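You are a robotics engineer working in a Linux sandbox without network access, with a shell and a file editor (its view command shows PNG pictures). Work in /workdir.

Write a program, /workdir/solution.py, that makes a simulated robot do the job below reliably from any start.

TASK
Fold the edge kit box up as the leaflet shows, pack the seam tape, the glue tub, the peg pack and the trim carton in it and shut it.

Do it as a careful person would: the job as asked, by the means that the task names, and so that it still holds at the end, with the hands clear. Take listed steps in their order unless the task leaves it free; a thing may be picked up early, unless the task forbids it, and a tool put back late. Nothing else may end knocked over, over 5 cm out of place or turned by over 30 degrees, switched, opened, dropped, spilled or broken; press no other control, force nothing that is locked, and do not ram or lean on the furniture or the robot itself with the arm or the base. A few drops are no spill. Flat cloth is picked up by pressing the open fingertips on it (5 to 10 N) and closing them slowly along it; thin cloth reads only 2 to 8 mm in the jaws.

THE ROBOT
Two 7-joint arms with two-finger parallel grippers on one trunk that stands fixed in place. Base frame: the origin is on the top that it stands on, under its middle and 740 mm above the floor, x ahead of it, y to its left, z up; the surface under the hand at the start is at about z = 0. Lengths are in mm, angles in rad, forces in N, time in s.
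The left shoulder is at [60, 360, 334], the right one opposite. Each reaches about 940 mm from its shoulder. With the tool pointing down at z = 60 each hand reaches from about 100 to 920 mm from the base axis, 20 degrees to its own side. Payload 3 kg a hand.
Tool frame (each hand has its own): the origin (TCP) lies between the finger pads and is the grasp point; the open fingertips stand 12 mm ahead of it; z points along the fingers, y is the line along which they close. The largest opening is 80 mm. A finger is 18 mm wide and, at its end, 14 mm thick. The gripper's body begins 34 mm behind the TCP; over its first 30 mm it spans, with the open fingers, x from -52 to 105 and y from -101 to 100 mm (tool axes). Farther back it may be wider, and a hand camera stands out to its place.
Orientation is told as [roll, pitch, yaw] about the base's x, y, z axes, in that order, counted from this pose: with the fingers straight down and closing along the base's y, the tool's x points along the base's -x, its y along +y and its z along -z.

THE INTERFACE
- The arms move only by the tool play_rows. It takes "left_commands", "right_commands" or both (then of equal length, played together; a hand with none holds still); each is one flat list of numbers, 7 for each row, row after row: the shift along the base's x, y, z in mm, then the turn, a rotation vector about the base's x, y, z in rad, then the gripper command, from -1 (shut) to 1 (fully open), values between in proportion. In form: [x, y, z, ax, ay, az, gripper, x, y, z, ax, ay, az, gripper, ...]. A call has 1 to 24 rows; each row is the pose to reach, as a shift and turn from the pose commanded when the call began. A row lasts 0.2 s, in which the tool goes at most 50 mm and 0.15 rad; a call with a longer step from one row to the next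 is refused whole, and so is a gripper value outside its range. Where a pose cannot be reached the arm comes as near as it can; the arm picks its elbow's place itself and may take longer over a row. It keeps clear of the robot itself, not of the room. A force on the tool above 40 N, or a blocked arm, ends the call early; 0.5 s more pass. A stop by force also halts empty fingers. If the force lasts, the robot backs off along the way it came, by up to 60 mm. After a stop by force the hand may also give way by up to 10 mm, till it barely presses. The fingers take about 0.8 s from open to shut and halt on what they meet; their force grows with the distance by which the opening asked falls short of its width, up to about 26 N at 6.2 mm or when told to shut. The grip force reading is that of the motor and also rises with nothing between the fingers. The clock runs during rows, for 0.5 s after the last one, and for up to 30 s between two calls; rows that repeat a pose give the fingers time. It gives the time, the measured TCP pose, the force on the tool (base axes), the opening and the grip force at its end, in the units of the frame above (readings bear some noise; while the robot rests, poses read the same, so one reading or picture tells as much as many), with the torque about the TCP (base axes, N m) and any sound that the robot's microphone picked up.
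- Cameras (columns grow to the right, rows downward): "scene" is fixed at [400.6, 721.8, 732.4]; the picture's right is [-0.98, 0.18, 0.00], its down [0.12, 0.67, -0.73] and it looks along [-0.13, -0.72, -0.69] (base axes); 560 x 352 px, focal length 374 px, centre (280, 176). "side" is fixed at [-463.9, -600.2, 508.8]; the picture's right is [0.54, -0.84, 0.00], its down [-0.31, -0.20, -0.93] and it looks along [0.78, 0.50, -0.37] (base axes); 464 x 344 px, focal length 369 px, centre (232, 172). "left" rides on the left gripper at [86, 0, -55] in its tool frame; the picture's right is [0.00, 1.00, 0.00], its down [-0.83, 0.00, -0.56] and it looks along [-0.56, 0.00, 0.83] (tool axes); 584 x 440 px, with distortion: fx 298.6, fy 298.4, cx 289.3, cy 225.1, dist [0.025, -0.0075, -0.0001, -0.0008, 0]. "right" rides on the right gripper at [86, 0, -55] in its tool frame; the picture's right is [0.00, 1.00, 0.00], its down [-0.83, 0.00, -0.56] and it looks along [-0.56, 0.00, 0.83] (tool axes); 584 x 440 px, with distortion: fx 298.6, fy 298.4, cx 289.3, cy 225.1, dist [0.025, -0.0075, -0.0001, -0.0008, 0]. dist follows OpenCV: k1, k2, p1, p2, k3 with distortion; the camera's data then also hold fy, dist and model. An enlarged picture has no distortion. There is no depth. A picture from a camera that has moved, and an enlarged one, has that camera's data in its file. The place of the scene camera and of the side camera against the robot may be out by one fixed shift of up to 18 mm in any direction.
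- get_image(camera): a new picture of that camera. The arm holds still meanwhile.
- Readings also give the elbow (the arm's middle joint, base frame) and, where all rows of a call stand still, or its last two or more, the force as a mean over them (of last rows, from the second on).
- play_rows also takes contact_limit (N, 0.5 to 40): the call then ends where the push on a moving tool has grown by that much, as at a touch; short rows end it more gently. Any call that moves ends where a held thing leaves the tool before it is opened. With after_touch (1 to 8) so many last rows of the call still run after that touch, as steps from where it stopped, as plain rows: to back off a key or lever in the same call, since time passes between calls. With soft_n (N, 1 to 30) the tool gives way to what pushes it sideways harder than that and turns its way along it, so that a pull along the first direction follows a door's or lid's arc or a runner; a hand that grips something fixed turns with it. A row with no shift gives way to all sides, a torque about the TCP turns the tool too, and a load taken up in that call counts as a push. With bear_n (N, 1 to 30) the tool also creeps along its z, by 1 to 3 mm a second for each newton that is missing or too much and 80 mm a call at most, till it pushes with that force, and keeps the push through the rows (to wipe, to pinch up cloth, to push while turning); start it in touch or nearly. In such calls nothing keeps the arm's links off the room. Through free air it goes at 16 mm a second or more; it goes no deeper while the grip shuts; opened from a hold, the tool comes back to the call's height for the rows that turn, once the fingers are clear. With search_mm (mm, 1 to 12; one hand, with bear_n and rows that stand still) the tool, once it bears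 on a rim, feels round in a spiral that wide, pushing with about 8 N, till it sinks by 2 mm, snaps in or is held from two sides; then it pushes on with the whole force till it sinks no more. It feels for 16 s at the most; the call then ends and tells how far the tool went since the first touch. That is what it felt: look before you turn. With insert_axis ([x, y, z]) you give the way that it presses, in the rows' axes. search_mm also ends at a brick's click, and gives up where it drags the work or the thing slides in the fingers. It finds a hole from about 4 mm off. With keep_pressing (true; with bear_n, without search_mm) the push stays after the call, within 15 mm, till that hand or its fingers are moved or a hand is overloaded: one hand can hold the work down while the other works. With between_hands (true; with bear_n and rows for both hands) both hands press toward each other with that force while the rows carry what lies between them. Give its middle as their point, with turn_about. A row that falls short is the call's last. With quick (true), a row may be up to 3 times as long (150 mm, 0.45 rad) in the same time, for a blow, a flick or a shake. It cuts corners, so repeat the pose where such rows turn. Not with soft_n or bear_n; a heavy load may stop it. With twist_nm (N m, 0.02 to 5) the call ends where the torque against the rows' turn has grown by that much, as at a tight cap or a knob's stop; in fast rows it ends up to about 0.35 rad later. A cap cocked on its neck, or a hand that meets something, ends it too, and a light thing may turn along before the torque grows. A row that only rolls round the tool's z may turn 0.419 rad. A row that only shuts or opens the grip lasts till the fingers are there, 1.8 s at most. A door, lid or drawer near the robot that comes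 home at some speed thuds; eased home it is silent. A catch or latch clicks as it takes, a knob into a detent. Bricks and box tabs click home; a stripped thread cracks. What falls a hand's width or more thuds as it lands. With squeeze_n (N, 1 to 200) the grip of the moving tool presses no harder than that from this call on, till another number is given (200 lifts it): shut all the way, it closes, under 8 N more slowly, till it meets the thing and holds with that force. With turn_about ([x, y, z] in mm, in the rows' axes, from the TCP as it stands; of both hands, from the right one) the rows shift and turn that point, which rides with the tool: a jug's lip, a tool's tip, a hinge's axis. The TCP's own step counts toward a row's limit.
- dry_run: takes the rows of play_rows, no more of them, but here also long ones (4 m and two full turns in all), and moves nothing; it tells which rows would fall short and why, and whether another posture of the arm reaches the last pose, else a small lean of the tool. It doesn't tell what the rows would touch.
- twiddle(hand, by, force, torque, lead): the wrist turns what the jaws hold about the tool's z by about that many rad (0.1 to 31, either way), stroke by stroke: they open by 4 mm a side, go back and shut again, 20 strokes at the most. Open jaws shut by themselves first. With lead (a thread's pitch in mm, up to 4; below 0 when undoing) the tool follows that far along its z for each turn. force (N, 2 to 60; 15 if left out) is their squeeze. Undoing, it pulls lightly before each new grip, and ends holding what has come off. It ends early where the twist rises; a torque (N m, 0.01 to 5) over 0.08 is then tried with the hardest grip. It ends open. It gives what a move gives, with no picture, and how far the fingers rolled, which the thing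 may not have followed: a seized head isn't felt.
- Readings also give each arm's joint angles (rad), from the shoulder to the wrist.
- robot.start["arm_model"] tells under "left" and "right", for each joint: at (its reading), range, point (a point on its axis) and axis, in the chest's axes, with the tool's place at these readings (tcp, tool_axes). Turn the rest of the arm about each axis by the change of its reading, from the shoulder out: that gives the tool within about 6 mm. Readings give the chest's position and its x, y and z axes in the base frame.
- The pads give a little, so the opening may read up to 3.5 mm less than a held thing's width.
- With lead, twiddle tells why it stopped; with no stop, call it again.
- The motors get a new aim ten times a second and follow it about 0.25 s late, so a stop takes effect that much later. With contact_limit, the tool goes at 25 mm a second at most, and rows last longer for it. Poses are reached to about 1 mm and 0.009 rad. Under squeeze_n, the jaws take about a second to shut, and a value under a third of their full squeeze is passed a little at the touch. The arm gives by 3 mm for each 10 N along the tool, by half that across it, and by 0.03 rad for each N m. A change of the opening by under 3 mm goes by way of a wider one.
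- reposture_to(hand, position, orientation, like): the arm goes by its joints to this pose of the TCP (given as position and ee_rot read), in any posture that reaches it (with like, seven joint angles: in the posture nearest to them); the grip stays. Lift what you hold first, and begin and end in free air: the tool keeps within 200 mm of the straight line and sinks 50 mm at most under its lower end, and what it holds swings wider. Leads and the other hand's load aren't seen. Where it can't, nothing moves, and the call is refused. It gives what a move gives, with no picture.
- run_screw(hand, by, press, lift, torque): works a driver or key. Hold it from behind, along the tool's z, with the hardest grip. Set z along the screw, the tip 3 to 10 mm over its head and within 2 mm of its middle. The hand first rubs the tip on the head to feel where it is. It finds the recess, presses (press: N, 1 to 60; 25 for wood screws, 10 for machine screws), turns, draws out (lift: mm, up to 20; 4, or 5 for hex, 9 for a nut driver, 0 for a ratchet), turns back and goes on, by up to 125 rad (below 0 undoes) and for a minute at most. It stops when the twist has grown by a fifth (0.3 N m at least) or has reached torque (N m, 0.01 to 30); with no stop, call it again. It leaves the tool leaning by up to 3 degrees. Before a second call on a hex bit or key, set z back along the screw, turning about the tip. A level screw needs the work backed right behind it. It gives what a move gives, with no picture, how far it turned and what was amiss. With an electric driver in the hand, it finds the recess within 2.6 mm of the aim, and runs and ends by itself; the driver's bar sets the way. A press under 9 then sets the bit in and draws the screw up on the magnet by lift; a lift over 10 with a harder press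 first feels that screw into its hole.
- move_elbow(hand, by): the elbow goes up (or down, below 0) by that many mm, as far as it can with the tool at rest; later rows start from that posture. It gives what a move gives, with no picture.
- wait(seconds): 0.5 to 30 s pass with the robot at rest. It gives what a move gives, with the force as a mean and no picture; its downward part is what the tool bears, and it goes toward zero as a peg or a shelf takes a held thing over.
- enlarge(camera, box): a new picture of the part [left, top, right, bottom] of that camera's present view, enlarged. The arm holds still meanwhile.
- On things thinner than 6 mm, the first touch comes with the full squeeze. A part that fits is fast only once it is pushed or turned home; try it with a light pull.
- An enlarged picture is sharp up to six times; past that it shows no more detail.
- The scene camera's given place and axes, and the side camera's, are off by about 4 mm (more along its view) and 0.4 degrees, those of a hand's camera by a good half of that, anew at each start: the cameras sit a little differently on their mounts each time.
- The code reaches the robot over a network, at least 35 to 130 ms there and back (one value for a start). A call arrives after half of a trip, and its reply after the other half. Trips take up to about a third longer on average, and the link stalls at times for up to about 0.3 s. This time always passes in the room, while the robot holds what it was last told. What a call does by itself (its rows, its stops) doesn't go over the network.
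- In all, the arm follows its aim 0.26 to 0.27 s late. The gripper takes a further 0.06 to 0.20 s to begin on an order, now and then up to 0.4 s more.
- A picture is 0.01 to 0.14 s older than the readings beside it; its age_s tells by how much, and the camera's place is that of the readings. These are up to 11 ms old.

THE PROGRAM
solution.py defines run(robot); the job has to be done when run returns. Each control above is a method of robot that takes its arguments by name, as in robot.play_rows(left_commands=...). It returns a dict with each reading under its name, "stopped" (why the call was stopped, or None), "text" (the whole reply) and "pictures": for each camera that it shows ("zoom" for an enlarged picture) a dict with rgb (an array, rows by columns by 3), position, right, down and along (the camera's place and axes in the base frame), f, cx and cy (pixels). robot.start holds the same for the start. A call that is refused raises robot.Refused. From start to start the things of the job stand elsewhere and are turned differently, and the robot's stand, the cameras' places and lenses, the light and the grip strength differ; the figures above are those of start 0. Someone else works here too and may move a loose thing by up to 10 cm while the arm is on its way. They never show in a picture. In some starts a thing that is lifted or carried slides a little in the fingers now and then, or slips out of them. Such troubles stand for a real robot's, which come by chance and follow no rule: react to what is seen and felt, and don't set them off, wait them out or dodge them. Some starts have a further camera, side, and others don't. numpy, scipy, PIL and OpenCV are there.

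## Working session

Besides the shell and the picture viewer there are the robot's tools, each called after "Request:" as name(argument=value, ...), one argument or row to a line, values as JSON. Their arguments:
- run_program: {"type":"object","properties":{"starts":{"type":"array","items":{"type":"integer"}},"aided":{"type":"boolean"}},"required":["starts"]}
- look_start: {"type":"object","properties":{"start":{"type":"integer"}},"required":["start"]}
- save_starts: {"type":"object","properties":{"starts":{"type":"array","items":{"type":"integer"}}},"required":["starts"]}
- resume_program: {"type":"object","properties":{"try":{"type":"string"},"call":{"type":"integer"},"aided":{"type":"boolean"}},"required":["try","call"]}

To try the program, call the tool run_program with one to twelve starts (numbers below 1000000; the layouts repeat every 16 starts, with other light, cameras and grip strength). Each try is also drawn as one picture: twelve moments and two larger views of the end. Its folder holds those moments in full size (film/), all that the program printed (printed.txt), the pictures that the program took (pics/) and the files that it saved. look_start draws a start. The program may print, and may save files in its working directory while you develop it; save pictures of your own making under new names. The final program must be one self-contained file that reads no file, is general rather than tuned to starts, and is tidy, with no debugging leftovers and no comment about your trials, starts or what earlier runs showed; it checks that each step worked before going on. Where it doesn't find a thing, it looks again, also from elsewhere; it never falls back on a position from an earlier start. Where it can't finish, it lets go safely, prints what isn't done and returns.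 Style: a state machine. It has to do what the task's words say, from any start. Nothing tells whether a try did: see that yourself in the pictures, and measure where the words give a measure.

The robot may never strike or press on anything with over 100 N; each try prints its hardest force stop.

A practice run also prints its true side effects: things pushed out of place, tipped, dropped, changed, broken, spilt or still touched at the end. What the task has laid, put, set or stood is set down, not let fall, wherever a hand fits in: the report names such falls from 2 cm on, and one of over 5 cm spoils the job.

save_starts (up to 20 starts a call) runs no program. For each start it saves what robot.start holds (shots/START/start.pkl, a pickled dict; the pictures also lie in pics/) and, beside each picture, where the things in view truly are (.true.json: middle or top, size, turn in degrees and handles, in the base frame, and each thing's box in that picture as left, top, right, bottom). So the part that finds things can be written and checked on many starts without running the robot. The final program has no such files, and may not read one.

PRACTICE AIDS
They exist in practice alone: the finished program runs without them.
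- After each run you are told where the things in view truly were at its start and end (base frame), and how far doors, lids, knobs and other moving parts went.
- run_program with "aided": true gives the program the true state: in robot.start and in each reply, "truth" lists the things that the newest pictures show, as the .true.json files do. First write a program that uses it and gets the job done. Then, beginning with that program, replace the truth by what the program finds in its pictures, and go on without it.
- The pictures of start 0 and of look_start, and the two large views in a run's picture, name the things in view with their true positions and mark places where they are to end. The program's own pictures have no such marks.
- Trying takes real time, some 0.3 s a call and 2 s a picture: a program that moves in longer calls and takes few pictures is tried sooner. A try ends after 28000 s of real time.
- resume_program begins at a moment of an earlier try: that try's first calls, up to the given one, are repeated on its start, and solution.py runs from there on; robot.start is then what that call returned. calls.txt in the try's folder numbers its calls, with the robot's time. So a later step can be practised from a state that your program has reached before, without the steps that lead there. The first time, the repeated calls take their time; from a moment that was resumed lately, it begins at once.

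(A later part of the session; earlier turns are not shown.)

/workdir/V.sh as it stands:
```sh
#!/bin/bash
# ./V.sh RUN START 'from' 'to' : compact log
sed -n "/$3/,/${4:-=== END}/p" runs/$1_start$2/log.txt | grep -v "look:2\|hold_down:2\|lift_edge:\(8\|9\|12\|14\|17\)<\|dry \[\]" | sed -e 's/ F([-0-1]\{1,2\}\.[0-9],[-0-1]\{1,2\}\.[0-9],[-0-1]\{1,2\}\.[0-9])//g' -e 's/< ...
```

Request:
run_program(
  starts=[21,27,28,31,18,22,24,16,29,26],
  aided=true,
)

```text
start 21: the program ran to its end; ended at 1166 s after 610 calls; force stops 0; side effects: none; picture: runs/071_start21/film.png
truly, at the start (base frame, mm): edge kit box middle [216.0, 161.0, 2.0], turned -8.0 degrees; seam tape middle [202.0, -117.0, 10.0], turned -103.0 degrees; edge kit box inside top [216.0, 163.0, 3.0], turned -8.0 degrees; glue tub middle [91.0, -244.0, 12.0], turned 95.0 degrees; peg pack middle [491.0, -75.0, 11.0], turned -17.0 degrees; trim carton middle [363.0, -182.0, 10.0], turned -42.0 degrees; box leaflet middle [585.0, 271.0, 133.0], turned -90.0 degrees; fabric bolt middle [464.0, -380.0, 20.0], turned -89.0 degrees; edge kit box right side middle [326.0, 147.0, 2.0], turned to 0.0 degrees (shut 90.0, open 0.0); edge kit box right back ear middle [340.0, 252.0, 2.0], turned to 0.0 degrees (shut 90.0, open 0.0); edge kit box right front ear middle [312.0, 40.0, 2.0], turned to -0.0 degrees (shut 90.0, open 0.0); edge kit box right lid wing middle [344.0, 357.0, 2.0], turned to 0.0 degrees (shut 90.0, open 0.0)
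truly, at the end (base frame, mm): edge kit box middle [314.0, -64.0, 2.0], turned -9.0 degrees; seam tape middle [369.0, -24.0, 13.0], turned -110.0 degrees; edge kit box inside top [315.0, -62.0, 3.0], turned -9.0 degrees; glue tub middle [299.0, -8.0, 15.0], turned 85.0 degrees; peg pack middle [261.0, -74.0, 14.0], turned -100.0 degrees; trim carton middle [327.0, -90.0, 13.0], turned -99.0 degrees; edge kit box wall top middle [302.0, -141.0, 51.0], turned to 90.8 degrees (shut 90.0, open 0.0); edge kit box lid flap middle [303.0, -133.0, 29.0], turned to 86.7 degrees (shut 90.0, open 0.0); edge kit box front wall middle [301.0, -144.0, 26.0], turned to 89.4 degrees (shut 90.0, open 0.0); edge kit box inner wall middle [302.0, -137.0, 26.0], turned to 88.4 degrees (shut 90.0, open 0.0); edge kit box lid middle [315.0, -57.0, 50.0], turned to 92.9 degrees (shut 90.0, open 0.0); edge kit box right front ear middle [358.0, -150.0, 26.0], turned to 89.6 degrees (shut 90.0, open 0.0); edge kit box left front ear middle [245.0, -132.0, 26.0], turned to 89.6 degrees (shut 90.0, open 0.0); edge kit box right lid wing middle [396.0, -73.0, 31.0], turned to 89.7 degrees (shut 90.0, open 0.0); edge kit box right side middle [400.0, -78.0, 26.0], turned to 89.7 degrees (shut 90.0, open 0.0); edge kit box left lid wing middle [234.0, -46.0, 31.0], turned to 90.3 degrees (shut 90.0, open 0.0)
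truly, parts that move: edge kit box right side turns from 90 (shut) to 0 (open) degrees: 0 at the start, 0 to 148.3 on the way, 89.7 at the end; edge kit box right back ear turns from 90 (shut) to 0 (open) degrees: 0 at the start, -34.3 to 155.4 on the way, 90 at the end; edge kit box right front ear turns from 90 (shut) to 0 (open) degrees: -0 at the start, -34.4 to 140.5 on the way, 89.6 at the end; edge kit box right lid wing turns from 90 (shut) to 0 (open) degrees: 0 at the start, 0 to 156.8 on the way, 89.7 at the end; edge kit box back wall turns from 90 (shut) to 0 (open) degrees: -0 at the start, -0.5 to 90.5 on the way, 87.4 at the end; edge kit box front wall turns from 90 (shut) to 0 (open) degrees: -0 at the start, -0 to 89.9 on the way, 89.4 at the end; edge kit box wall top turns from 90 (shut) to 0 (open) degrees: -0 at the start, -0 to 97.4 on the way, 90.8 at the end; edge kit box inner wall turns from 90 (shut) to 0 (open) degrees: 0 at the start, 0 to 108.8 on the way, 88.4 at the end
Could not roll and lock the front wall: FORCED.
Could not pack the trim carton: stopped in row 6 (right hand): the held thing left the tool; the commanded pose is now the measured one.
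The box is folded, packed and shut.

start 27: the program ran to its end; ended at 1124 s after 575 calls; force stops 0; side effects: none; picture: runs/071_start27/film.png
truly, at the start (base frame, mm): edge kit box middle [210.0, 52.0, 2.0], turned 14.0 degrees; seam tape middle [384.0, -320.0, 10.0], turned 88.0 degrees; edge kit box inside top [210.0, 54.0, 3.0], turned 14.0 degrees; glue tub middle [221.0, -271.0, 12.0], turned 27.0 degrees; peg pack middle [321.0, -193.0, 11.0], turned -77.0 degrees; trim carton middle [433.0, -158.0, 10.0], turned -101.0 degrees; fabric bolt middle [464.0, -480.0, 20.0], turned -89.0 degrees; box leaflet middle [579.0, 142.0, 133.0], turned -98.0 degrees; edge kit box right front ear middle [343.0, -26.0, 2.0], turned to -0.0 degrees (shut 90.0, open 0.0); edge kit box right side middle [318.0, 78.0, 2.0], turned to 0.0 degrees (shut 90.0, open 0.0); edge kit box inner wall middle [248.0, -105.0, 2.0], turned to 0.0 degrees (shut 90.0, open 0.0); edge kit box wall top middle [242.0, -78.0, 2.0], turned to -0.0 degrees (shut 90.0, open 0.0); edge kit box front wall middle [235.0, -51.0, 2.0], turned to -0.0 degrees (shut 90.0, open 0.0); edge kit box right back ear middle [293.0, 181.0, 2.0], turned to 0.0 degrees (shut 90.0, open 0.0)
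truly, at the end (base frame, mm): edge kit box middle [315.0, -61.0, 2.0], turned -10.0 degrees; edge kit box inside top [315.0, -60.0, 3.0], turned -10.0 degrees; peg pack middle [260.0, -84.0, 14.0], turned -100.0 degrees; trim carton middle [329.0, -90.0, 13.0], turned -100.0 degrees; edge kit box wall top middle [302.0, -139.0, 51.0], turned to 90.4 degrees (shut 90.0, open 0.0); edge kit box lid flap middle [304.0, -130.0, 46.0], turned to 90.6 degrees (shut 90.0, open 0.0); edge kit box lid middle [317.0, -53.0, 58.0], turned to 87.2 degrees (shut 90.0, open 0.0); edge kit box front wall middle [302.0, -142.0, 26.0], turned to 89.4 degrees (shut 90.0, open 0.0); edge kit box inner wall middle [303.0, -135.0, 26.0], turned to 88.8 degrees (shut 90.0, open 0.0); edge kit box right front ear middle [359.0, -148.0, 26.0], turned to 89.6 degrees (shut 90.0, open 0.0); edge kit box left front ear middle [246.0, -129.0, 25.0], turned to 89.6 degrees (shut 90.0, open 0.0); edge kit box right lid wing middle [397.0, -72.0, 40.0], turned to 89.6 degrees (shut 90.0, open 0.0); edge kit box left lid wing middle [235.0, -45.0, 40.0], turned to 90.0 degrees (shut 90.0, open 0.0); edge kit box right side middle [401.0, -76.0, 26.0], turned to 89.8 degrees (shut 90.0, open 0.0); edge kit box left side middle [230.0, -47.0, 26.0], turned to 91.3 degrees (shut 90.0, open 0.0); edge kit box left back ear middle [271.0, 26.0, 25.0], turned to 89.5 degrees (shut 90.0, open 0.0)
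truly, parts that move: edge kit box right front ear turns from 90 (shut) to 0 (open) degrees: -0 at the start, -38.1 to 142 on the way, 89.6 at the end; edge kit box right side turns from 90 (shut) to 0 (open) degrees: 0 at the start, 0 to 149.2 on the way, 89.8 at the end; edge kit box inner wall turns from 90 (shut) to 0 (open) degrees: 0 at the start, 0 to 107.5 on the way, 88.8 at the end; edge kit box wall top turns from 90 (shut) to 0 (open) degrees: -0 at the start, -0 to 96.3 on the way, 90.4 at the end; edge kit box front wall turns from 90 (shut) to 0 (open) degrees: -0 at the start, -0 to 89.9 on the way, 89.4 at the end; edge kit box right back ear turns from 90 (shut) to 0 (open) degrees: 0 at the start, -38 to 158.3 on the way, 91.6 at the end; edge kit box right lid wing turns from 90 (shut) to 0 (open) degrees: 0 at the start, 0 to 155.6 on the way, 89.6 at the end; edge kit box back wall turns from 90 (shut) to 0 (open) degrees: -0 at the start, -0.7 to 90.5 on the way, 86.9 at the end
Could not clear the table: a finger came down on something beside the trim carton.
Could not roll and lock the front wall: a pose is out of reach.
The box is folded, packed and shut.

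start 28: the program ran to its end; ended at 1209 s after 597 calls; force stops 0; side effects: none; picture: runs/071_start28/film.png
truly, at the start (base frame, mm): edge kit box middle [260.0, 119.0, 2.0], turned 7.0 degrees; seam tape middle [296.0, -119.0, 10.0], turned 83.0 degrees; edge kit box inside top [260.0, 121.0, 3.0], turned 7.0 degrees; glue tub middle [201.0, -141.0, 12.0], turned -148.0 degrees; peg pack middle [296.0, -269.0, 11.0], turned 31.0 degrees; trim carton middle [390.0, -175.0, 10.0], turned -171.0 degrees; box leaflet middle [572.0, 102.0, 133.0], turned -87.0 degrees; fabric bolt middle [464.0, -430.0, 20.0], turned -89.0 degrees; edge kit box right front ear middle [383.0, 26.0, 2.0], turned to -0.0 degrees (shut 90.0, open 0.0); edge kit box right side middle [371.0, 132.0, 2.0], turned to 0.0 degrees (shut 90.0, open 0.0); edge kit box right back ear middle [358.0, 237.0, 2.0], turned to 0.0 degrees (shut 90.0, open 0.0); edge kit box front wall middle [273.0, 14.0, 2.0], turned to -0.0 degrees (shut 90.0, open 0.0); edge kit box wall top middle [276.0, -14.0, 2.0], turned to -0.0 degrees (shut 90.0, open 0.0); edge kit box inner wall middle [280.0, -41.0, 2.0], turned to 0.0 degrees (shut 90.0, open 0.0); edge kit box right lid wing middle [336.0, 340.0, 2.0], turned to 0.0 degrees (shut 90.0, open 0.0); edge kit box back wall middle [248.0, 225.0, 2.0], turned to -0.0 degrees (shut 90.0, open 0.0)
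truly, at the end (base frame, mm): edge kit box middle [319.0, -60.0, 2.0], turned -8.0 degrees; seam tape middle [374.0, -24.0, 13.0], turned 82.0 degrees; edge kit box inside top [319.0, -58.0, 3.0], turned -8.0 degrees; glue tub middle [303.0, -6.0, 15.0], turned -157.0 degrees; peg pack middle [267.0, -71.0, 14.0], turned 82.0 degrees; trim carton middle [335.0, -84.0, 13.0], turned -98.0 degrees; edge kit box wall top middle [308.0, -138.0, 51.0], turned to 90.2 degrees (shut 90.0, open 0.0); edge kit box lid flap middle [309.0, -130.0, 31.0], turned to 87.3 degrees (shut 90.0, open 0.0); edge kit box front wall middle [307.0, -141.0, 26.0], turned to 89.4 degrees (shut 90.0, open 0.0); edge kit box inner wall middle [308.0, -134.0, 26.0], turned to 89.0 degrees (shut 90.0, open 0.0); edge kit box lid middle [320.0, -53.0, 51.0], turned to 92.3 degrees (shut 90.0, open 0.0); edge kit box right front ear middle [364.0, -146.0, 26.0], turned to 89.6 degrees (shut 90.0, open 0.0); edge kit box left front ear middle [252.0, -130.0, 25.0], turned to 89.6 degrees (shut 90.0, open 0.0); edge kit box right lid wing middle [401.0, -68.0, 32.0], turned to 89.7 degrees (shut 90.0, open 0.0); edge kit box left lid wing middle [238.0, -44.0, 32.0], turned to 90.4 degrees (shut 90.0, open 0.0); edge kit box right side middle [405.0, -72.0, 26.0], turned to 89.6 degrees (shut 90.0, open 0.0)
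truly, parts that move: edge kit box right front ear turns from 90 (shut) to 0 (open) degrees: -0 at the start, -32.3 to 141.8 on the way, 89.6 at the end; edge kit box right side turns from 90 (shut) to 0 (open) degrees: 0 at the start, 0 to 147.8 on the way, 89.6 at the end; edge kit box right back ear turns from 90 (shut) to 0 (open) degrees: 0 at the start, -32.2 to 158.8 on the way, 92.1 at the end; edge kit box front wall turns from 90 (shut) to 0 (open) degrees: -0 at the start, -0 to 91.1 on the way, 89.4 at the end; edge kit box wall top turns from 90 (shut) to 0 (open) degrees: -0 at the start, -0 to 97.4 on the way, 90.2 at the end; edge kit box inner wall turns from 90 (shut) to 0 (open) degrees: 0 at the start, -1.6 to 106.9 on the way, 89 at the end; edge kit box right lid wing turns from 90 (shut) to 0 (open) degrees: 0 at the start, 0 to 156.4 on the way, 89.7 at the end; edge kit box back wall turns from 90 (shut) to 0 (open) degrees: -0 at the start, -0.5 to 90.6 on the way, 87.4 at the end
Could not roll and lock the front wall: the inner wall does not close up to the front wall.
Could not pack the seam tape: stopped in row 15 (right hand): the held thing left the tool; the commanded pose is now the measured one.
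The box is folded, packed and shut.

start 31: the program ran to its end; ended at 1150 s after 592 calls; force stops 0; side effects: none; picture: runs/071_start31/film.png
truly, at the start (base frame, mm): edge kit box middle [322.0, 178.0, 2.0], turned 14.0 degrees; seam tape middle [213.0, -56.0, 10.0], turned -52.0 degrees; edge kit box inside top [322.0, 179.0, 3.0], turned 14.0 degrees; glue tub middle [260.0, -336.0, 12.0], turned -139.0 degrees; peg pack middle [398.0, -298.0, 11.0], turned 68.0 degrees; trim carton middle [288.0, -187.0, 10.0], turned -101.0 degrees; box leaflet middle [597.0, 165.0, 133.0], turned -92.0 degrees; edge kit box right front ear middle [457.0, 101.0, 2.0], turned to -0.0 degrees (shut 90.0, open 0.0); edge kit box right side middle [430.0, 205.0, 2.0], turned to 0.0 degrees (shut 90.0, open 0.0); fabric bolt middle [464.0, -480.0, 20.0], turned -89.0 degrees; edge kit box wall top middle [356.0, 48.0, 2.0], turned to -0.0 degrees (shut 90.0, open 0.0); edge kit box front wall middle [349.0, 75.0, 2.0], turned to -0.0 degrees (shut 90.0, open 0.0); edge kit box inner wall middle [363.0, 21.0, 2.0], turned to 0.0 degrees (shut 90.0, open 0.0); edge kit box right back ear middle [404.0, 308.0, 2.0], turned to 0.0 degrees (shut 90.0, open 0.0); edge kit box back wall middle [296.0, 281.0, 2.0], turned to -0.0 degrees (shut 90.0, open 0.0); edge kit box left front ear middle [242.0, 46.0, 2.0], turned to -0.0 degrees (shut 90.0, open 0.0)
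truly, at the end (base frame, mm): edge kit box middle [315.0, -66.0, 2.0], turned -9.0 degrees; glue tub middle [299.0, -10.0, 15.0], turned -144.0 degrees; peg pack middle [261.0, -79.0, 14.0], turned 81.0 degrees; trim carton middle [329.0, -89.0, 13.0], turned -99.0 degrees; edge kit box wall top middle [302.0, -143.0, 51.0], turned to 91.0 degrees (shut 90.0, open 0.0); edge kit box lid flap middle [304.0, -135.0, 28.0], turned to 86.3 degrees (shut 90.0, open 0.0); edge kit box front wall middle [302.0, -147.0, 26.0], turned to 89.4 degrees (shut 90.0, open 0.0); edge kit box inner wall middle [303.0, -140.0, 26.0], turned to 88.2 degrees (shut 90.0, open 0.0); edge kit box lid middle [316.0, -59.0, 49.0], turned to 93.3 degrees (shut 90.0, open 0.0); edge kit box right front ear middle [359.0, -152.0, 26.0], turned to 89.6 degrees (shut 90.0, open 0.0); edge kit box right lid wing middle [397.0, -75.0, 31.0], turned to 89.5 degrees (shut 90.0, open 0.0); edge kit box right side middle [400.0, -80.0, 26.0], turned to 89.8 degrees (shut 90.0, open 0.0); edge kit box left lid wing middle [234.0, -49.0, 31.0], turned to 89.3 degrees (shut 90.0, open 0.0); edge kit box left side middle [229.0, -52.0, 26.0], turned to 90.0 degrees (shut 90.0, open 0.0); edge kit box left back ear middle [269.0, 21.0, 26.0], turned to 89.4 degrees (shut 90.0, open 0.0); edge kit box back wall middle [328.0, 16.0, 26.0], turned to 87.5 degrees (shut 90.0, open 0.0)
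truly, parts that move: edge kit box right front ear turns from 90 (shut) to 0 (open) degrees: -0 at the start, -35.6 to 138.8 on the way, 89.6 at the end; edge kit box right side turns from 90 (shut) to 0 (open) degrees: 0 at the start, 0 to 148.6 on the way, 89.8 at the end; edge kit box wall top turns from 90 (shut) to 0 (open) degrees: -0 at the start, -1.4 to 97.3 on the way, 91 at the end; edge kit box front wall turns from 90 (shut) to 0 (open) degrees: -0 at the start, -0 to 90 on the way, 89.4 at the end; edge kit box inner wall turns from 90 (shut) to 0 (open) degrees: 0 at the start, -1 to 110 on the way, 88.2 at the end; edge kit box right back ear turns from 90 (shut) to 0 (open) degrees: 0 at the start, -35.6 to 159.3 on the way, 92.2 at the end; edge kit box back wall turns from 90 (shut) to 0 (open) degrees: -0 at the start, -0.6 to 90.5 on the way, 87.5 at the end; edge kit box left front ear turns from 90 (shut) to 0 (open) degrees: -0 at the start, -27.9 to 143.5 on the way, 89.6 at the end
Could not fold up the left side: stopped in row 17 (right hand): the held thing left the tool; the commanded pose is now the measured one.
Could not roll and lock the front wall: the inner wall does not close up to the front wall.
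The box is folded, packed and shut.

start 18: the program ran to its end; ended at 1167 s after 570 calls; force stops 0; side effects: none; picture: runs/071_start18/film.png
truly, at the start (base frame, mm): edge kit box middle [215.0, 113.0, 2.0], turned -25.0 degrees; seam tape middle [340.0, -171.0, 10.0], turned -112.0 degrees; edge kit box inside top [215.0, 114.0, 3.0], turned -25.0 degrees; glue tub middle [84.0, -198.0, 12.0], turned -74.0 degrees; peg pack middle [410.0, -301.0, 11.0], turned -171.0 degrees; trim carton middle [230.0, -270.0, 10.0], turned -180.0 degrees; box leaflet middle [577.0, 42.0, 133.0], turned -88.0 degrees; fabric bolt middle [464.0, -480.0, 20.0], turned -89.0 degrees; edge kit box right side middle [316.0, 67.0, 2.0], turned to 0.0 degrees (shut 90.0, open 0.0)
truly, at the end (base frame, mm): edge kit box middle [316.0, -63.0, 2.0], turned -10.0 degrees; seam tape middle [372.0, -28.0, 13.0], turned -129.0 degrees; edge kit box inside top [316.0, -61.0, 3.0], turned -10.0 degrees; glue tub middle [301.0, -13.0, 15.0], turned -83.0 degrees; peg pack middle [261.0, -79.0, 14.0], turned -100.0 degrees; trim carton middle [329.0, -90.0, 13.0], turned -101.0 degrees; edge kit box wall top middle [302.0, -140.0, 51.0], turned to 91.0 degrees (shut 90.0, open 0.0); edge kit box lid flap middle [304.0, -132.0, 46.0], turned to 90.6 degrees (shut 90.0, open 0.0); edge kit box lid middle [317.0, -55.0, 58.0], turned to 87.4 degrees (shut 90.0, open 0.0); edge kit box front wall middle [301.0, -143.0, 26.0], turned to 89.4 degrees (shut 90.0, open 0.0); edge kit box inner wall middle [303.0, -136.0, 26.0], turned to 88.2 degrees (shut 90.0, open 0.0); edge kit box right front ear middle [359.0, -150.0, 26.0], turned to 89.6 degrees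 (shut 90.0, open 0.0); edge kit box left front ear middle [246.0, -130.0, 25.0], turned to 89.6 degrees (shut 90.0, open 0.0); edge kit box right lid wing middle [397.0, -74.0, 40.0], turned to 89.9 degrees (shut 90.0, open 0.0); edge kit box left lid wing middle [235.0, -46.0, 40.0], turned to 90.4 degrees (shut 90.0, open 0.0); edge kit box right side middle [401.0, -78.0, 26.0], turned to 89.9 degrees (shut 90.0, open 0.0)
truly, parts that move: edge kit box right side turns from 90 (shut) to 0 (open) degrees: 0 at the start, 0 to 150.6 on the way, 89.9 at the end; edge kit box right back ear turns from 90 (shut) to 0 (open) degrees: 0 at the start, -43.8 to 159 on the way, 92.1 at the end; edge kit box right lid wing turns from 90 (shut) to 0 (open) degrees: 0 at the start, 0 to 158.7 on the way, 89.9 at the end; edge kit box back wall turns from 90 (shut) to 0 (open) degrees: -0 at the start, -0.3 to 90.5 on the way, 87 at the end; edge kit box lid turns from 90 (shut) to 0 (open) degrees: 0 at the start, -0.3 to 87.4 on the way, 87.4 at the end; edge kit box right front ear turns from 90 (shut) to 0 (open) degrees: -0 at the start, -43.9 to 143.4 on the way, 89.6 at the end; edge kit box lid flap turns from 90 (shut) to 0 (open) degrees: 0 at the start, 0 to 109.3 on the way, 90.6 at the end; edge kit box left back ear turns from 90 (shut) to 0 (open) degrees: 0 at the start, -32.9 to 155.2 on the way, 89.5 at the end
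Could not roll and lock the front wall: a pose is out of reach.
The box is folded, packed and shut.

start 22: the program ran to its end; ended at 83 s after 58 calls; force stops 0; side effects: none; picture: runs/071_start22/film.png
truly, at the start (base frame, mm): edge kit box middle [248.0, -240.0, 2.0], turned 24.0 degrees; seam tape middle [192.0, -581.0, 10.0], turned 39.0 degrees; edge kit box inside top [247.0, -238.0, 3.0], turned 24.0 degrees; glue tub middle [450.0, -432.0, 12.0], turned -145.0 degrees; peg pack middle [79.0, -573.0, 11.0], turned -171.0 degrees; trim carton middle [317.0, -471.0, 10.0], turned -146.0 degrees; box leaflet middle [600.0, -224.0, 133.0], turned -91.0 degrees; edge kit box right back ear middle [307.0, -98.0, 2.0], turned to 0.0 degrees (shut 90.0, open 0.0); edge kit box right side middle [350.0, -195.0, 2.0], turned to 0.0 degrees (shut 90.0, open 0.0); edge kit box right lid wing middle [255.0, -6.0, 2.0], turned to 0.0 degrees (shut 90.0, open 0.0); edge kit box right front ear middle [393.0, -293.0, 2.0], turned to -0.0 degrees (shut 90.0, open 0.0); fabric bolt middle [464.0, 340.0, 20.0], turned -91.0 degrees
truly, at the end (base frame, mm): edge kit box middle [248.0, -240.0, 2.0], turned 24.0 degrees; seam tape middle [192.0, -581.0, 10.0], turned 39.0 degrees; edge kit box inside top [247.0, -238.0, 3.0], turned 24.0 degrees; glue tub middle [450.0, -432.0, 12.0], turned -145.0 degrees; peg pack middle [79.0, -573.0, 11.0], turned -171.0 degrees; trim carton middle [317.0, -471.0, 10.0], turned -146.0 degrees; edge kit box right side middle [350.0, -195.0, 2.0], turned to 0.0 degrees (shut 90.0, open 0.0); edge kit box right back ear middle [307.0, -98.0, 2.0], turned to 0.0 degrees (shut 90.0, open 0.0); edge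 kit box back wall middle [205.0, -143.0, 2.0], turned to -0.0 degrees (shut 90.0, open 0.0); edge kit box right front ear middle [393.0, -293.0, 2.0], turned to -0.0 degrees (shut 90.0, open 0.0); edge kit box front wall middle [291.0, -337.0, 2.0], turned to -0.0 degrees (shut 90.0, open 0.0); edge kit box right lid wing middle [255.0, -6.0, 2.0], turned to 0.0 degrees (shut 90.0, open 0.0); edge kit box lid middle [164.0, -50.0, 2.0], turned to 0.0 degrees (shut 90.0, open 0.0); edge kit box wall top middle [302.0, -362.0, 2.0], turned to -0.0 degrees (shut 90.0, open 0.0); edge kit box left side middle [146.0, -285.0, 2.0], turned to 0.0 degrees (shut 90.0, open 0.0); edge kit box left back ear middle [104.0, -188.0, 2.0], turned to 0.0 degrees (shut 90.0, open 0.0)
truly, parts that move: edge kit box right back ear turns from 90 (shut) to 0 (open) degrees: 0 at the start, 0 to 0 on the way, 0 at the end; edge kit box right side turns from 90 (shut) to 0 (open) degrees: 0 at the start, 0 to 0 on the way, 0 at the end; edge kit box right lid wing turns from 90 (shut) to 0 (open) degrees: 0 at the start, 0 to 0 on the way, 0 at the end; edge kit box right front ear turns from 90 (shut) to 0 (open) degrees: -0 at the start, -0 to -0 on the way, -0 at the end; edge kit box front wall turns from 90 (shut) to 0 (open) degrees: -0 at the start, -0 to -0 on the way, -0 at the end; edge kit box wall top turns from 90 (shut) to 0 (open) degrees: -0 at the start, -0 to -0 on the way, -0 at the end; edge kit box inner wall turns from 90 (shut) to 0 (open) degrees: 0 at the start, 0 to 0 on the way, 0 at the end; edge kit box left front ear turns from 90 (shut) to 0 (open) degrees: -0 at the start, -0 to -0 on the way, -0 at the end
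Could not find everything: the trim carton is not found.
Could not find everything: the trim carton is not found.
Could not find everything: the trim carton is not found.
Could not find everything: the trim carton is not found.
Not done: find everything, clear the table, fold up the left side, fold up the right side, turn in the right front ear, turn in the left front ear, roll and lock the front wall, turn in the back ears, crease the flap, crease the left wing, crease the right wing, lift the lid, raise the back wall, pack the seam tape, pack the glue tub, pack the peg pack, pack the trim carton, shut the lid.

start 24: the program ran to its end; ended at 1127 s after 575 calls; force stops 0; side effects: none; picture: runs/071_start24/film.png
truly, at the start (base frame, mm): edge kit box middle [211.0, 160.0, 2.0], turned 6.0 degrees; seam tape middle [334.0, -270.0, 10.0], turned -30.0 degrees; edge kit box inside top [210.0, 161.0, 3.0], turned 6.0 degrees; glue tub middle [98.0, -51.0, 12.0], turned 179.0 degrees; peg pack middle [213.0, -150.0, 11.0], turned 180.0 degrees; trim carton middle [59.0, -200.0, 10.0], turned -179.0 degrees; box leaflet middle [567.0, 170.0, 133.0], turned -90.0 degrees; fabric bolt middle [414.0, -430.0, 20.0], turned -89.0 degrees; edge kit box right side middle [321.0, 172.0, 2.0], turned to 0.0 degrees (shut 90.0, open 0.0); edge kit box right front ear middle [333.0, 65.0, 2.0], turned to -0.0 degrees (shut 90.0, open 0.0); edge kit box right back ear middle [309.0, 277.0, 2.0], turned to 0.0 degrees (shut 90.0, open 0.0); edge kit box right lid wing middle [288.0, 380.0, 2.0], turned to 0.0 degrees (shut 90.0, open 0.0); edge kit box front wall middle [222.0, 54.0, 2.0], turned to -0.0 degrees (shut 90.0, open 0.0); edge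 kit box wall top middle [225.0, 26.0, 2.0], turned to -0.0 degrees (shut 90.0, open 0.0); edge kit box inner wall middle [228.0, -1.0, 2.0], turned to 0.0 degrees (shut 90.0, open 0.0); edge kit box back wall middle [199.0, 265.0, 2.0], turned to -0.0 degrees (shut 90.0, open 0.0)
truly, at the end (base frame, mm): edge kit box middle [316.0, -61.0, 2.0], turned -8.0 degrees; seam tape middle [371.0, -25.0, 13.0], turned -38.0 degrees; glue tub middle [300.0, -7.0, 15.0], turned 171.0 degrees; peg pack middle [263.0, -75.0, 14.0], turned -98.0 degrees; trim carton middle [331.0, -84.0, 13.0], turned -97.0 degrees; edge kit box wall top middle [304.0, -138.0, 51.0], turned to 89.9 degrees (shut 90.0, open 0.0); edge kit box front wall middle [304.0, -142.0, 26.0], turned to 89.4 degrees (shut 90.0, open 0.0); edge kit box lid flap middle [305.0, -130.0, 27.0], turned to 86.0 degrees (shut 90.0, open 0.0); edge kit box inner wall middle [305.0, -135.0, 26.0], turned to 89.2 degrees (shut 90.0, open 0.0); edge kit box lid middle [317.0, -54.0, 49.0], turned to 93.7 degrees (shut 90.0, open 0.0); edge kit box left front ear middle [248.0, -130.0, 25.0], turned to 89.6 degrees (shut 90.0, open 0.0); edge kit box right lid wing middle [398.0, -68.0, 30.0], turned to 89.2 degrees (shut 90.0, open 0.0); edge kit box right side middle [401.0, -73.0, 26.0], turned to 89.9 degrees (shut 90.0, open 0.0); edge kit box left lid wing middle [235.0, -44.0, 30.0], turned to 90.5 degrees (shut 90.0, open 0.0); edge kit box left side middle [231.0, -48.0, 26.0], turned to 91.4 degrees (shut 90.0, open 0.0); edge kit box back wall middle [328.0, 21.0, 26.0], turned to 87.5 degrees (shut 90.0, open 0.0)
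truly, parts that move: edge kit box right side turns from 90 (shut) to 0 (open) degrees: 0 at the start, 0 to 147.5 on the way, 89.9 at the end; edge kit box right front ear turns from 90 (shut) to 0 (open) degrees: -0 at the start, -31.1 to 140.5 on the way, 89.6 at the end; edge kit box right back ear turns from 90 (shut) to 0 (open) degrees: 0 at the start, -31 to 157.2 on the way, 90.9 at the end; edge kit box right lid wing turns from 90 (shut) to 0 (open) degrees: 0 at the start, 0 to 154.3 on the way, 89.2 at the end; edge kit box front wall turns from 90 (shut) to 0 (open) degrees: -0 at the start, -0 to 90.3 on the way, 89.4 at the end; edge kit box wall top turns from 90 (shut) to 0 (open) degrees: -0 at the start, -0 to 97 on the way, 89.9 at the end; edge kit box inner wall turns from 90 (shut) to 0 (open) degrees: 0 at the start, 0 to 106.9 on the way, 89.2 at the end; edge kit box back wall turns from 90 (shut) to 0 (open) degrees: -0 at the start, -0.5 to 90.6 on the way, 87.5 at the end
The box is folded, packed and shut.

start 16: the program ran to its end; ended at 286 s after 189 calls; force stops 0; side effects: peg pack was let fall 2 cm into its place; picture: runs/071_start16/film.png
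truly, at the start (base frame, mm): edge kit box middle [216.0, 85.0, 2.0], turned 27.0 degrees; seam tape middle [191.0, -189.0, 10.0], turned -6.0 degrees; edge kit box inside top [215.0, 87.0, 3.0], turned 27.0 degrees; glue tub middle [266.0, -281.0, 12.0], turned -82.0 degrees; peg pack middle [83.0, -235.0, 11.0], turned 92.0 degrees; trim carton middle [406.0, -227.0, 10.0], turned 148.0 degrees; fabric bolt middle [464.0, -480.0, 20.0], turned -89.0 degrees; box leaflet middle [580.0, 83.0, 133.0], turned -99.0 degrees; edge kit box right front ear middle [363.0, 40.0, 2.0], turned to -0.0 degrees (shut 90.0, open 0.0); edge kit box right side middle [315.0, 135.0, 2.0], turned to 0.0 degrees (shut 90.0, open 0.0); edge kit box inner wall middle [289.0, -59.0, 2.0], turned to 0.0 degrees (shut 90.0, open 0.0); edge kit box wall top middle [276.0, -34.0, 2.0], turned to -0.0 degrees (shut 90.0, open 0.0); edge kit box front wall middle [264.0, -10.0, 2.0], turned to -0.0 degrees (shut 90.0, open 0.0); edge kit box right back ear middle [267.0, 230.0, 2.0], turned to 0.0 degrees (shut 90.0, open 0.0)
truly, at the end (base frame, mm): edge kit box middle [216.0, 85.0, 2.0], turned 27.0 degrees; seam tape middle [452.0, -317.0, 10.0], turned -5.0 degrees; edge kit box inside top [215.0, 87.0, 3.0], turned 27.0 degrees; glue tub middle [455.0, -381.0, 12.0], turned -82.0 degrees; peg pack middle [84.0, -231.0, 11.0], turned 94.0 degrees; trim carton middle [372.0, -371.0, 10.0], turned 90.0 degrees; edge kit box right side middle [315.0, 135.0, 2.0], turned to 0.0 degrees (shut 90.0, open 0.0); edge kit box right back ear middle [267.0, 230.0, 2.0], turned to 0.0 degrees (shut 90.0, open 0.0); edge kit box inner wall middle [289.0, -59.0, 2.0], turned to 0.0 degrees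 (shut 90.0, open 0.0); edge kit box wall top middle [276.0, -34.0, 2.0], turned to -0.0 degrees (shut 90.0, open 0.0); edge kit box right front ear middle [363.0, 40.0, 2.0], turned to -0.0 degrees (shut 90.0, open 0.0); edge kit box back wall middle [167.0, 180.0, 2.0], turned to -0.0 degrees (shut 90.0, open 0.0); edge kit box front wall middle [264.0, -10.0, 2.0], turned to -0.0 degrees (shut 90.0, open 0.0); edge kit box right lid wing middle [210.0, 318.0, 2.0], turned to 0.0 degrees (shut 90.0, open 0.0); edge kit box left front ear middle [165.0, -61.0, 2.0], turned to -0.0 degrees (shut 90.0, open 0.0); box leaflet middle [580.0, 83.0, 133.0], turned -99.0 degrees
truly, parts that move: edge kit box right front ear turns from 90 (shut) to 0 (open) degrees: -0 at the start, -0 to -0 on the way, -0 at the end; edge kit box right side turns from 90 (shut) to 0 (open) degrees: 0 at the start, 0 to 0 on the way, 0 at the end; edge kit box inner wall turns from 90 (shut) to 0 (open) degrees: 0 at the start, 0 to 0 on the way, 0 at the end; edge kit box wall top turns from 90 (shut) to 0 (open) degrees: -0 at the start, -0 to -0 on the way, -0 at the end; edge kit box front wall turns from 90 (shut) to 0 (open) degrees: -0 at the start, -0 to -0 on the way, -0 at the end; edge kit box right back ear turns from 90 (shut) to 0 (open) degrees: 0 at the start, 0 to 0 on the way, 0 at the end; edge kit box back wall turns from 90 (shut) to 0 (open) degrees: -0 at the start, -0 to -0 on the way, -0 at the end; edge kit box right lid wing turns from 90 (shut) to 0 (open) degrees: 0 at the start, 0 to 0 on the way, 0 at the end
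Could not clear the table: the hand does not get at the peg pack.
Could not clear the table: the hand does not get at the peg pack.
Could not clear the table: the hand does not get at the peg pack.
Could not clear the table: the hand does not get at the peg pack.
Not done: clear the table, fold up the left side, fold up the right side, turn in the right front ear, turn in the left front ear, roll and lock the front wall, turn in the back ears, crease the flap, crease the left wing, crease the right wing, lift the lid, raise the back wall, pack the seam tape, pack the glue tub, pack the peg pack, pack the trim carton, shut the lid.

start 29: the program ran to its end; ended at 1217 s after 629 calls; force stops 0; side effects: none; picture: runs/071_start29/film.png
truly, at the start (base frame, mm): edge kit box middle [248.0, 110.0, 2.0], turned -3.0 degrees; seam tape middle [357.0, -331.0, 10.0], turned -104.0 degrees; edge kit box inside top [248.0, 111.0, 3.0], turned -3.0 degrees; glue tub middle [120.0, -241.0, 12.0], turned 35.0 degrees; peg pack middle [468.0, -205.0, 11.0], turned 139.0 degrees; trim carton middle [295.0, -225.0, 10.0], turned -98.0 degrees; fabric bolt middle [464.0, -480.0, 20.0], turned -89.0 degrees; box leaflet middle [577.0, 152.0, 133.0], turned -91.0 degrees; edge kit box right side middle [359.0, 104.0, 2.0], turned to 0.0 degrees (shut 90.0, open 0.0); edge kit box right front ear middle [353.0, -4.0, 2.0], turned to -0.0 degrees (shut 90.0, open 0.0)
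truly, at the end (base frame, mm): edge kit box middle [317.0, -62.0, 2.0], turned -8.0 degrees; seam tape middle [372.0, -26.0, 13.0], turned -112.0 degrees; edge kit box inside top [318.0, -60.0, 3.0], turned -8.0 degrees; glue tub middle [300.0, -7.0, 15.0], turned 27.0 degrees; peg pack middle [266.0, -70.0, 14.0], turned 81.0 degrees; trim carton middle [333.0, -88.0, 13.0], turned -97.0 degrees; edge kit box wall top middle [307.0, -140.0, 51.0], turned to 90.6 degrees (shut 90.0, open 0.0); edge kit box lid flap middle [308.0, -131.0, 33.0], turned to 87.7 degrees (shut 90.0, open 0.0); edge kit box front wall middle [307.0, -143.0, 26.0], turned to 89.4 degrees (shut 90.0, open 0.0); edge kit box inner wall middle [308.0, -136.0, 26.0], turned to 88.6 degrees (shut 90.0, open 0.0); edge kit box lid middle [318.0, -55.0, 52.0], turned to 91.8 degrees (shut 90.0, open 0.0); edge kit box right front ear middle [364.0, -147.0, 26.0], turned to 89.6 degrees (shut 90.0, open 0.0); edge kit box left front ear middle [251.0, -132.0, 25.0], turned to 89.6 degrees (shut 90.0, open 0.0); edge kit box right lid wing middle [399.0, -69.0, 33.0], turned to 89.6 degrees (shut 90.0, open 0.0); edge kit box left lid wing middle [237.0, -47.0, 33.0], turned to 91.1 degrees (shut 90.0, open 0.0); edge kit box right side middle [403.0, -73.0, 26.0], turned to 89.5 degrees (shut 90.0, open 0.0)
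truly, parts that move: edge kit box right side turns from 90 (shut) to 0 (open) degrees: 0 at the start, 0 to 148.1 on the way, 89.5 at the end; edge kit box right front ear turns from 90 (shut) to 0 (open) degrees: -0 at the start, -33.4 to 140.7 on the way, 89.6 at the end; edge kit box right back ear turns from 90 (shut) to 0 (open) degrees: 0 at the start, -33.3 to 157.8 on the way, 91.4 at the end; edge kit box back wall turns from 90 (shut) to 0 (open) degrees: -0 at the start, -0.5 to 90.6 on the way, 87.4 at the end; edge kit box right lid wing turns from 90 (shut) to 0 (open) degrees: 0 at the start, 0 to 155.3 on the way, 89.6 at the end; edge kit box front wall turns from 90 (shut) to 0 (open) degrees: -0 at the start, -0 to 90 on the way, 89.4 at the end; edge kit box lid turns from 90 (shut) to 0 (open) degrees: 0 at the start, -0.2 to 91.8 on the way, 91.8 at the end; edge kit box wall top turns from 90 (shut) to 0 (open) degrees: -0 at the start, -0 to 94.3 on the way, 90.6 at the end
Could not pack the peg pack: stopped in row 13 (right hand): the held thing left the tool; the commanded pose is now the measured one.
Could not pack the peg pack: stopped in row 7 (right hand): the held thing left the tool; the commanded pose is now the measured one.
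The box is folded, packed and shut.

start 26: the program ran to its end; ended at 1342 s after 690 calls; force stops 0; side effects: none; picture: runs/071_start26/film.png
truly, at the start (base frame, mm): edge kit box middle [215.0, 172.0, 2.0], turned -2.0 degrees; seam tape middle [43.0, -121.0, 10.0], turned 37.0 degrees; edge kit box inside top [215.0, 174.0, 3.0], turned -2.0 degrees; glue tub middle [254.0, -109.0, 12.0], turned -107.0 degrees; peg pack middle [298.0, -269.0, 11.0], turned -113.0 degrees; trim carton middle [3.0, -223.0, 10.0], turned 152.0 degrees; box leaflet middle [520.0, 246.0, 133.0], turned -80.0 degrees; fabric bolt middle [414.0, -430.0, 20.0], turned -89.0 degrees; edge kit box right side middle [326.0, 169.0, 2.0], turned to 0.0 degrees (shut 90.0, open 0.0); edge kit box right back ear middle [329.0, 275.0, 2.0], turned to 0.0 degrees (shut 90.0, open 0.0); edge kit box right front ear middle [322.0, 61.0, 2.0], turned to -0.0 degrees (shut 90.0, open 0.0); edge kit box right lid wing middle [322.0, 380.0, 2.0], turned to 0.0 degrees (shut 90.0, open 0.0)
truly, at the end (base frame, mm): edge kit box middle [311.0, -65.0, 2.0], turned -9.0 degrees; seam tape middle [367.0, -25.0, 13.0], turned 21.0 degrees; edge kit box inside top [311.0, -64.0, 3.0], turned -9.0 degrees; glue tub middle [295.0, -16.0, 15.0], turned -101.0 degrees; peg pack middle [256.0, -76.0, 14.0], turned -100.0 degrees; trim carton middle [325.0, -93.0, 13.0], turned 81.0 degrees; edge kit box wall top middle [298.0, -143.0, 51.0], turned to 90.6 degrees (shut 90.0, open 0.0); edge kit box lid flap middle [299.0, -135.0, 28.0], turned to 86.3 degrees (shut 90.0, open 0.0); edge kit box front wall middle [297.0, -146.0, 26.0], turned to 89.4 degrees (shut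 90.0, open 0.0); edge kit box inner wall middle [298.0, -139.0, 26.0], turned to 88.6 degrees (shut 90.0, open 0.0); edge kit box lid middle [312.0, -58.0, 49.0], turned to 93.3 degrees (shut 90.0, open 0.0); edge kit box right front ear middle [354.0, -152.0, 26.0], turned to 89.6 degrees (shut 90.0, open 0.0); edge kit box left front ear middle [241.0, -133.0, 26.0], turned to 89.6 degrees (shut 90.0, open 0.0); edge kit box right lid wing middle [392.0, -74.0, 30.0], turned to 89.5 degrees (shut 90.0, open 0.0); edge kit box right side middle [396.0, -79.0, 26.0], turned to 90.0 degrees (shut 90.0, open 0.0); edge kit box left lid wing middle [230.0, -48.0, 31.0], turned to 89.0 degrees (shut 90.0, open 0.0)
truly, parts that move: edge kit box right side turns from 90 (shut) to 0 (open) degrees: 0 at the start, 0 to 148.4 on the way, 90 at the end; edge kit box right back ear turns from 90 (shut) to 0 (open) degrees: 0 at the start, -34.7 to 157.1 on the way, 91 at the end; edge kit box right front ear turns from 90 (shut) to 0 (open) degrees: -0 at the start, -34.8 to 138.9 on the way, 89.6 at the end; edge kit box right lid wing turns from 90 (shut) to 0 (open) degrees: 0 at the start, 0 to 155.3 on the way, 89.5 at the end; edge kit box front wall turns from 90 (shut) to 0 (open) degrees: -0 at the start, -0 to 91.3 on the way, 89.4 at the end; edge kit box wall top turns from 90 (shut) to 0 (open) degrees: -0 at the start, -1 to 97.6 on the way, 90.6 at the end; edge kit box back wall turns from 90 (shut) to 0 (open) degrees: -0 at the start, -0.7 to 90.6 on the way, 87.5 at the end; edge kit box inner wall turns from 90 (shut) to 0 (open) degrees: 0 at the start, -0.6 to 106.6 on the way, 88.6 at the end
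Could not clear the table: a pose is out of reach.
Could not fold up the left side: stopped in row 24 (right hand): the held thing left the tool; the commanded pose is now the measured one.
Could not roll and lock the front wall: FORCED.
Could not roll and lock the front wall: FORCED.
Could not roll and lock the front wall: FORCED.
The box is folded, packed and shut.
```

```bash
cd /workdir; for s in 27 18 29 24; do echo "#### $s"; grep "FIT" runs/071_start$s/log.txt | tail -1 | cut -c1-130; W=170 ./V.sh 071 $s '=== shut the lid' | grep "shut_lid:\(2[5-9]\|3[0-9]\)" | sed -e 's/STOP.*//' -e 's/ w[0-9.]*//g' ; done
```

```text
#### 27
  FIT ok 0.2s (315.4,-60.9,-9.4) n178 0.91 err(-0.0,0.5,0.2) BW=87/87 LID=87/87 LBE=90/90 RBE=90/92
560 shut_lid:25   R(34,-86,90) | LID=66 FL=73 (315,-59,-9)
561 shut_lid:26   L(-9,98,33) |  (315,-59,-9)
562 shut_lid:27   L(-9,91,33) F(1,2,0) R(34,-85,90) | FL=75 (315,-60,-9)
563 shut_lid:30   L(-8,91,33) R(34,-77,57) | FL=100 LID=76 (314,-60,-9)
564 shut_lid:31   L(-8,92,33) F(-0,2,-0) R(34,-77,56) F(-2,-1,8) |  (314,-61,-9)
565 shut_lid:32   L(-14,18,96) R(34,-77,56) F(-2,-2,10) | FL=95 LID=80 BW=86 (315,-61,-9)
566 shut_lid:33   L(-14,9,62) F(-3,3,17) R(34,-77,56) F(-1,-2,8) | LID=87 FL=94 BW=87 (315,-60,-9)
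567 shut_lid:35   L(-14,8,62) F(-3,1,16) R(32,-127,92) | LID=86 BW=89 (315,-61,-9)
568 shut_lid:36ait  L(-14,8,62) F(-2,1,16) | FL=93 (315,-61,-9)
569 shut_lid:37   L(-15,9,71) | LID=87 BW=87 FL=91 (315,-61,-9)
#### 18
  FIT ok 0.1s (315.6,-63.3,-9.7) n197 0.89 err(-0.1,-0.6,0.5) BW=86/87 LID=88/87 LBE=90/90 RBE=90/92
555 shut_lid:25   R(33,-85,89) | LID=68 FL=71 BW=89 (316,-60,-9)
556 shut_lid:26   L(-9,97,32) |  (316,-60,-9)
557 shut_lid:27   L(-9,91,32) | BW=90 FL=75 LID=66 (316,-61,-9)
558 shut_lid:30   L(-9,92,32) F(-0,3,-0) R(33,-75,58) F(1,-1,4) | BW=88 FL=103 LID=78 (315,-62,-9)
559 shut_lid:31   L(-9,92,32) F(-0,3,0) R(33,-75,57) F(0,-1,8) |  (315,-62,-9)
560 shut_lid:32   L(-14,19,95) R(33,-75,57) F(0,-2,9) | FL=99 LID=80 BW=86 (315,-62,-9)
561 shut_lid:33   L(-14,10,62) F(-7,5,23) R(33,-75,56) F(0,-2,8) | LID=87 FL=109 (315,-62,-9)
562 shut_lid:35   L(-14,7,62) F(-3,0,21) R(32,-124,93) | LID=85 BW=90 (315,-62,-9)
563 shut_lid:36ait  L(-14,7,62) F(-2,0,21) |  (315,-62,-9)
564 shut_lid:37   L(-16,8,71) | LID=87 BW=87 FL=91 (315,-62,-10)
#### 29
  FIT ok 0.1s (317.9,-62.8,-7.5) n228 0.93 err(0.9,-0.6,-0.3) BW=107/87 LID=92/92 LBE=90/90 RBE=90/91
614 shut_lid:25   R(32,-86,90) | LID=66 FL=73 (317,-60,-8)
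615 shut_lid:26   L(-9,98,33) |  (317,-60,-8)
616 shut_lid:27   L(-8,91,33) F(0,2,0) | FL=74 (317,-60,-7)
617 shut_lid:30   R(32,-78,57) | FL=98 LID=76 (317,-61,-7)
618 shut_lid:31   L(-8,92,33) F(-0,2,-0) R(32,-78,55) F(-1,-1,7) |  (317,-62,-7)
619 shut_lid:32   L(-15,19,96) R(32,-78,55) | FL=93 LID=80 BW=86 (317,-61,-7)
620 shut_lid:33   L(-15,9,57) R(32,-78,55) F(-1,-1,8) | LID=92 FL=88 BW=87 (317,-61,-7)
621 shut_lid:35   R(30,-127,93) |  (317,-61,-7)
622 shut_lid:36ait  |  (317,-61,-7)
623 shut_lid:37   L(-15,9,71) |  (317,-61,-7)
#### 24
  FIT ok 0.2s (316.3,-61.4,-8.1) n241 0.95 err(0.7,-0.5,0.1) BW=87/88 LID=92/94 LBE=90/90 RBE=90/91
560 shut_lid:25   R(34,-86,91) | FL=71 (315,-59,-8)
561 shut_lid:26   L(-8,98,32) |  (315,-59,-8)
562 shut_lid:27   L(-7,91,31) | FL=72 (315,-59,-8)
563 shut_lid:30   R(34,-78,57) | FL=100 LID=76 (315,-60,-8)
564 shut_lid:31   L(-6,92,31) F(-0,2,-0) R(34,-78,55) F(-1,-1,8) | LID=77 (315,-60,-8)
565 shut_lid:32   L(-12,18,96) R(34,-78,55) F(-2,-0,10) | FL=94 LID=81 BW=86 (315,-60,-8)
566 shut_lid:33   L(-13,9,54) R(34,-78,55) F(-1,-1,9) | LID=94 FL=86 BW=88 LBE=90 (315,-60,-8)
567 shut_lid:35   R(33,-127,92) |  (315,-60,-8)
568 shut_lid:36ait  |  (315,-60,-8)
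569 shut_lid:37   L(-14,8,70) |  (315,-60,-8)
```

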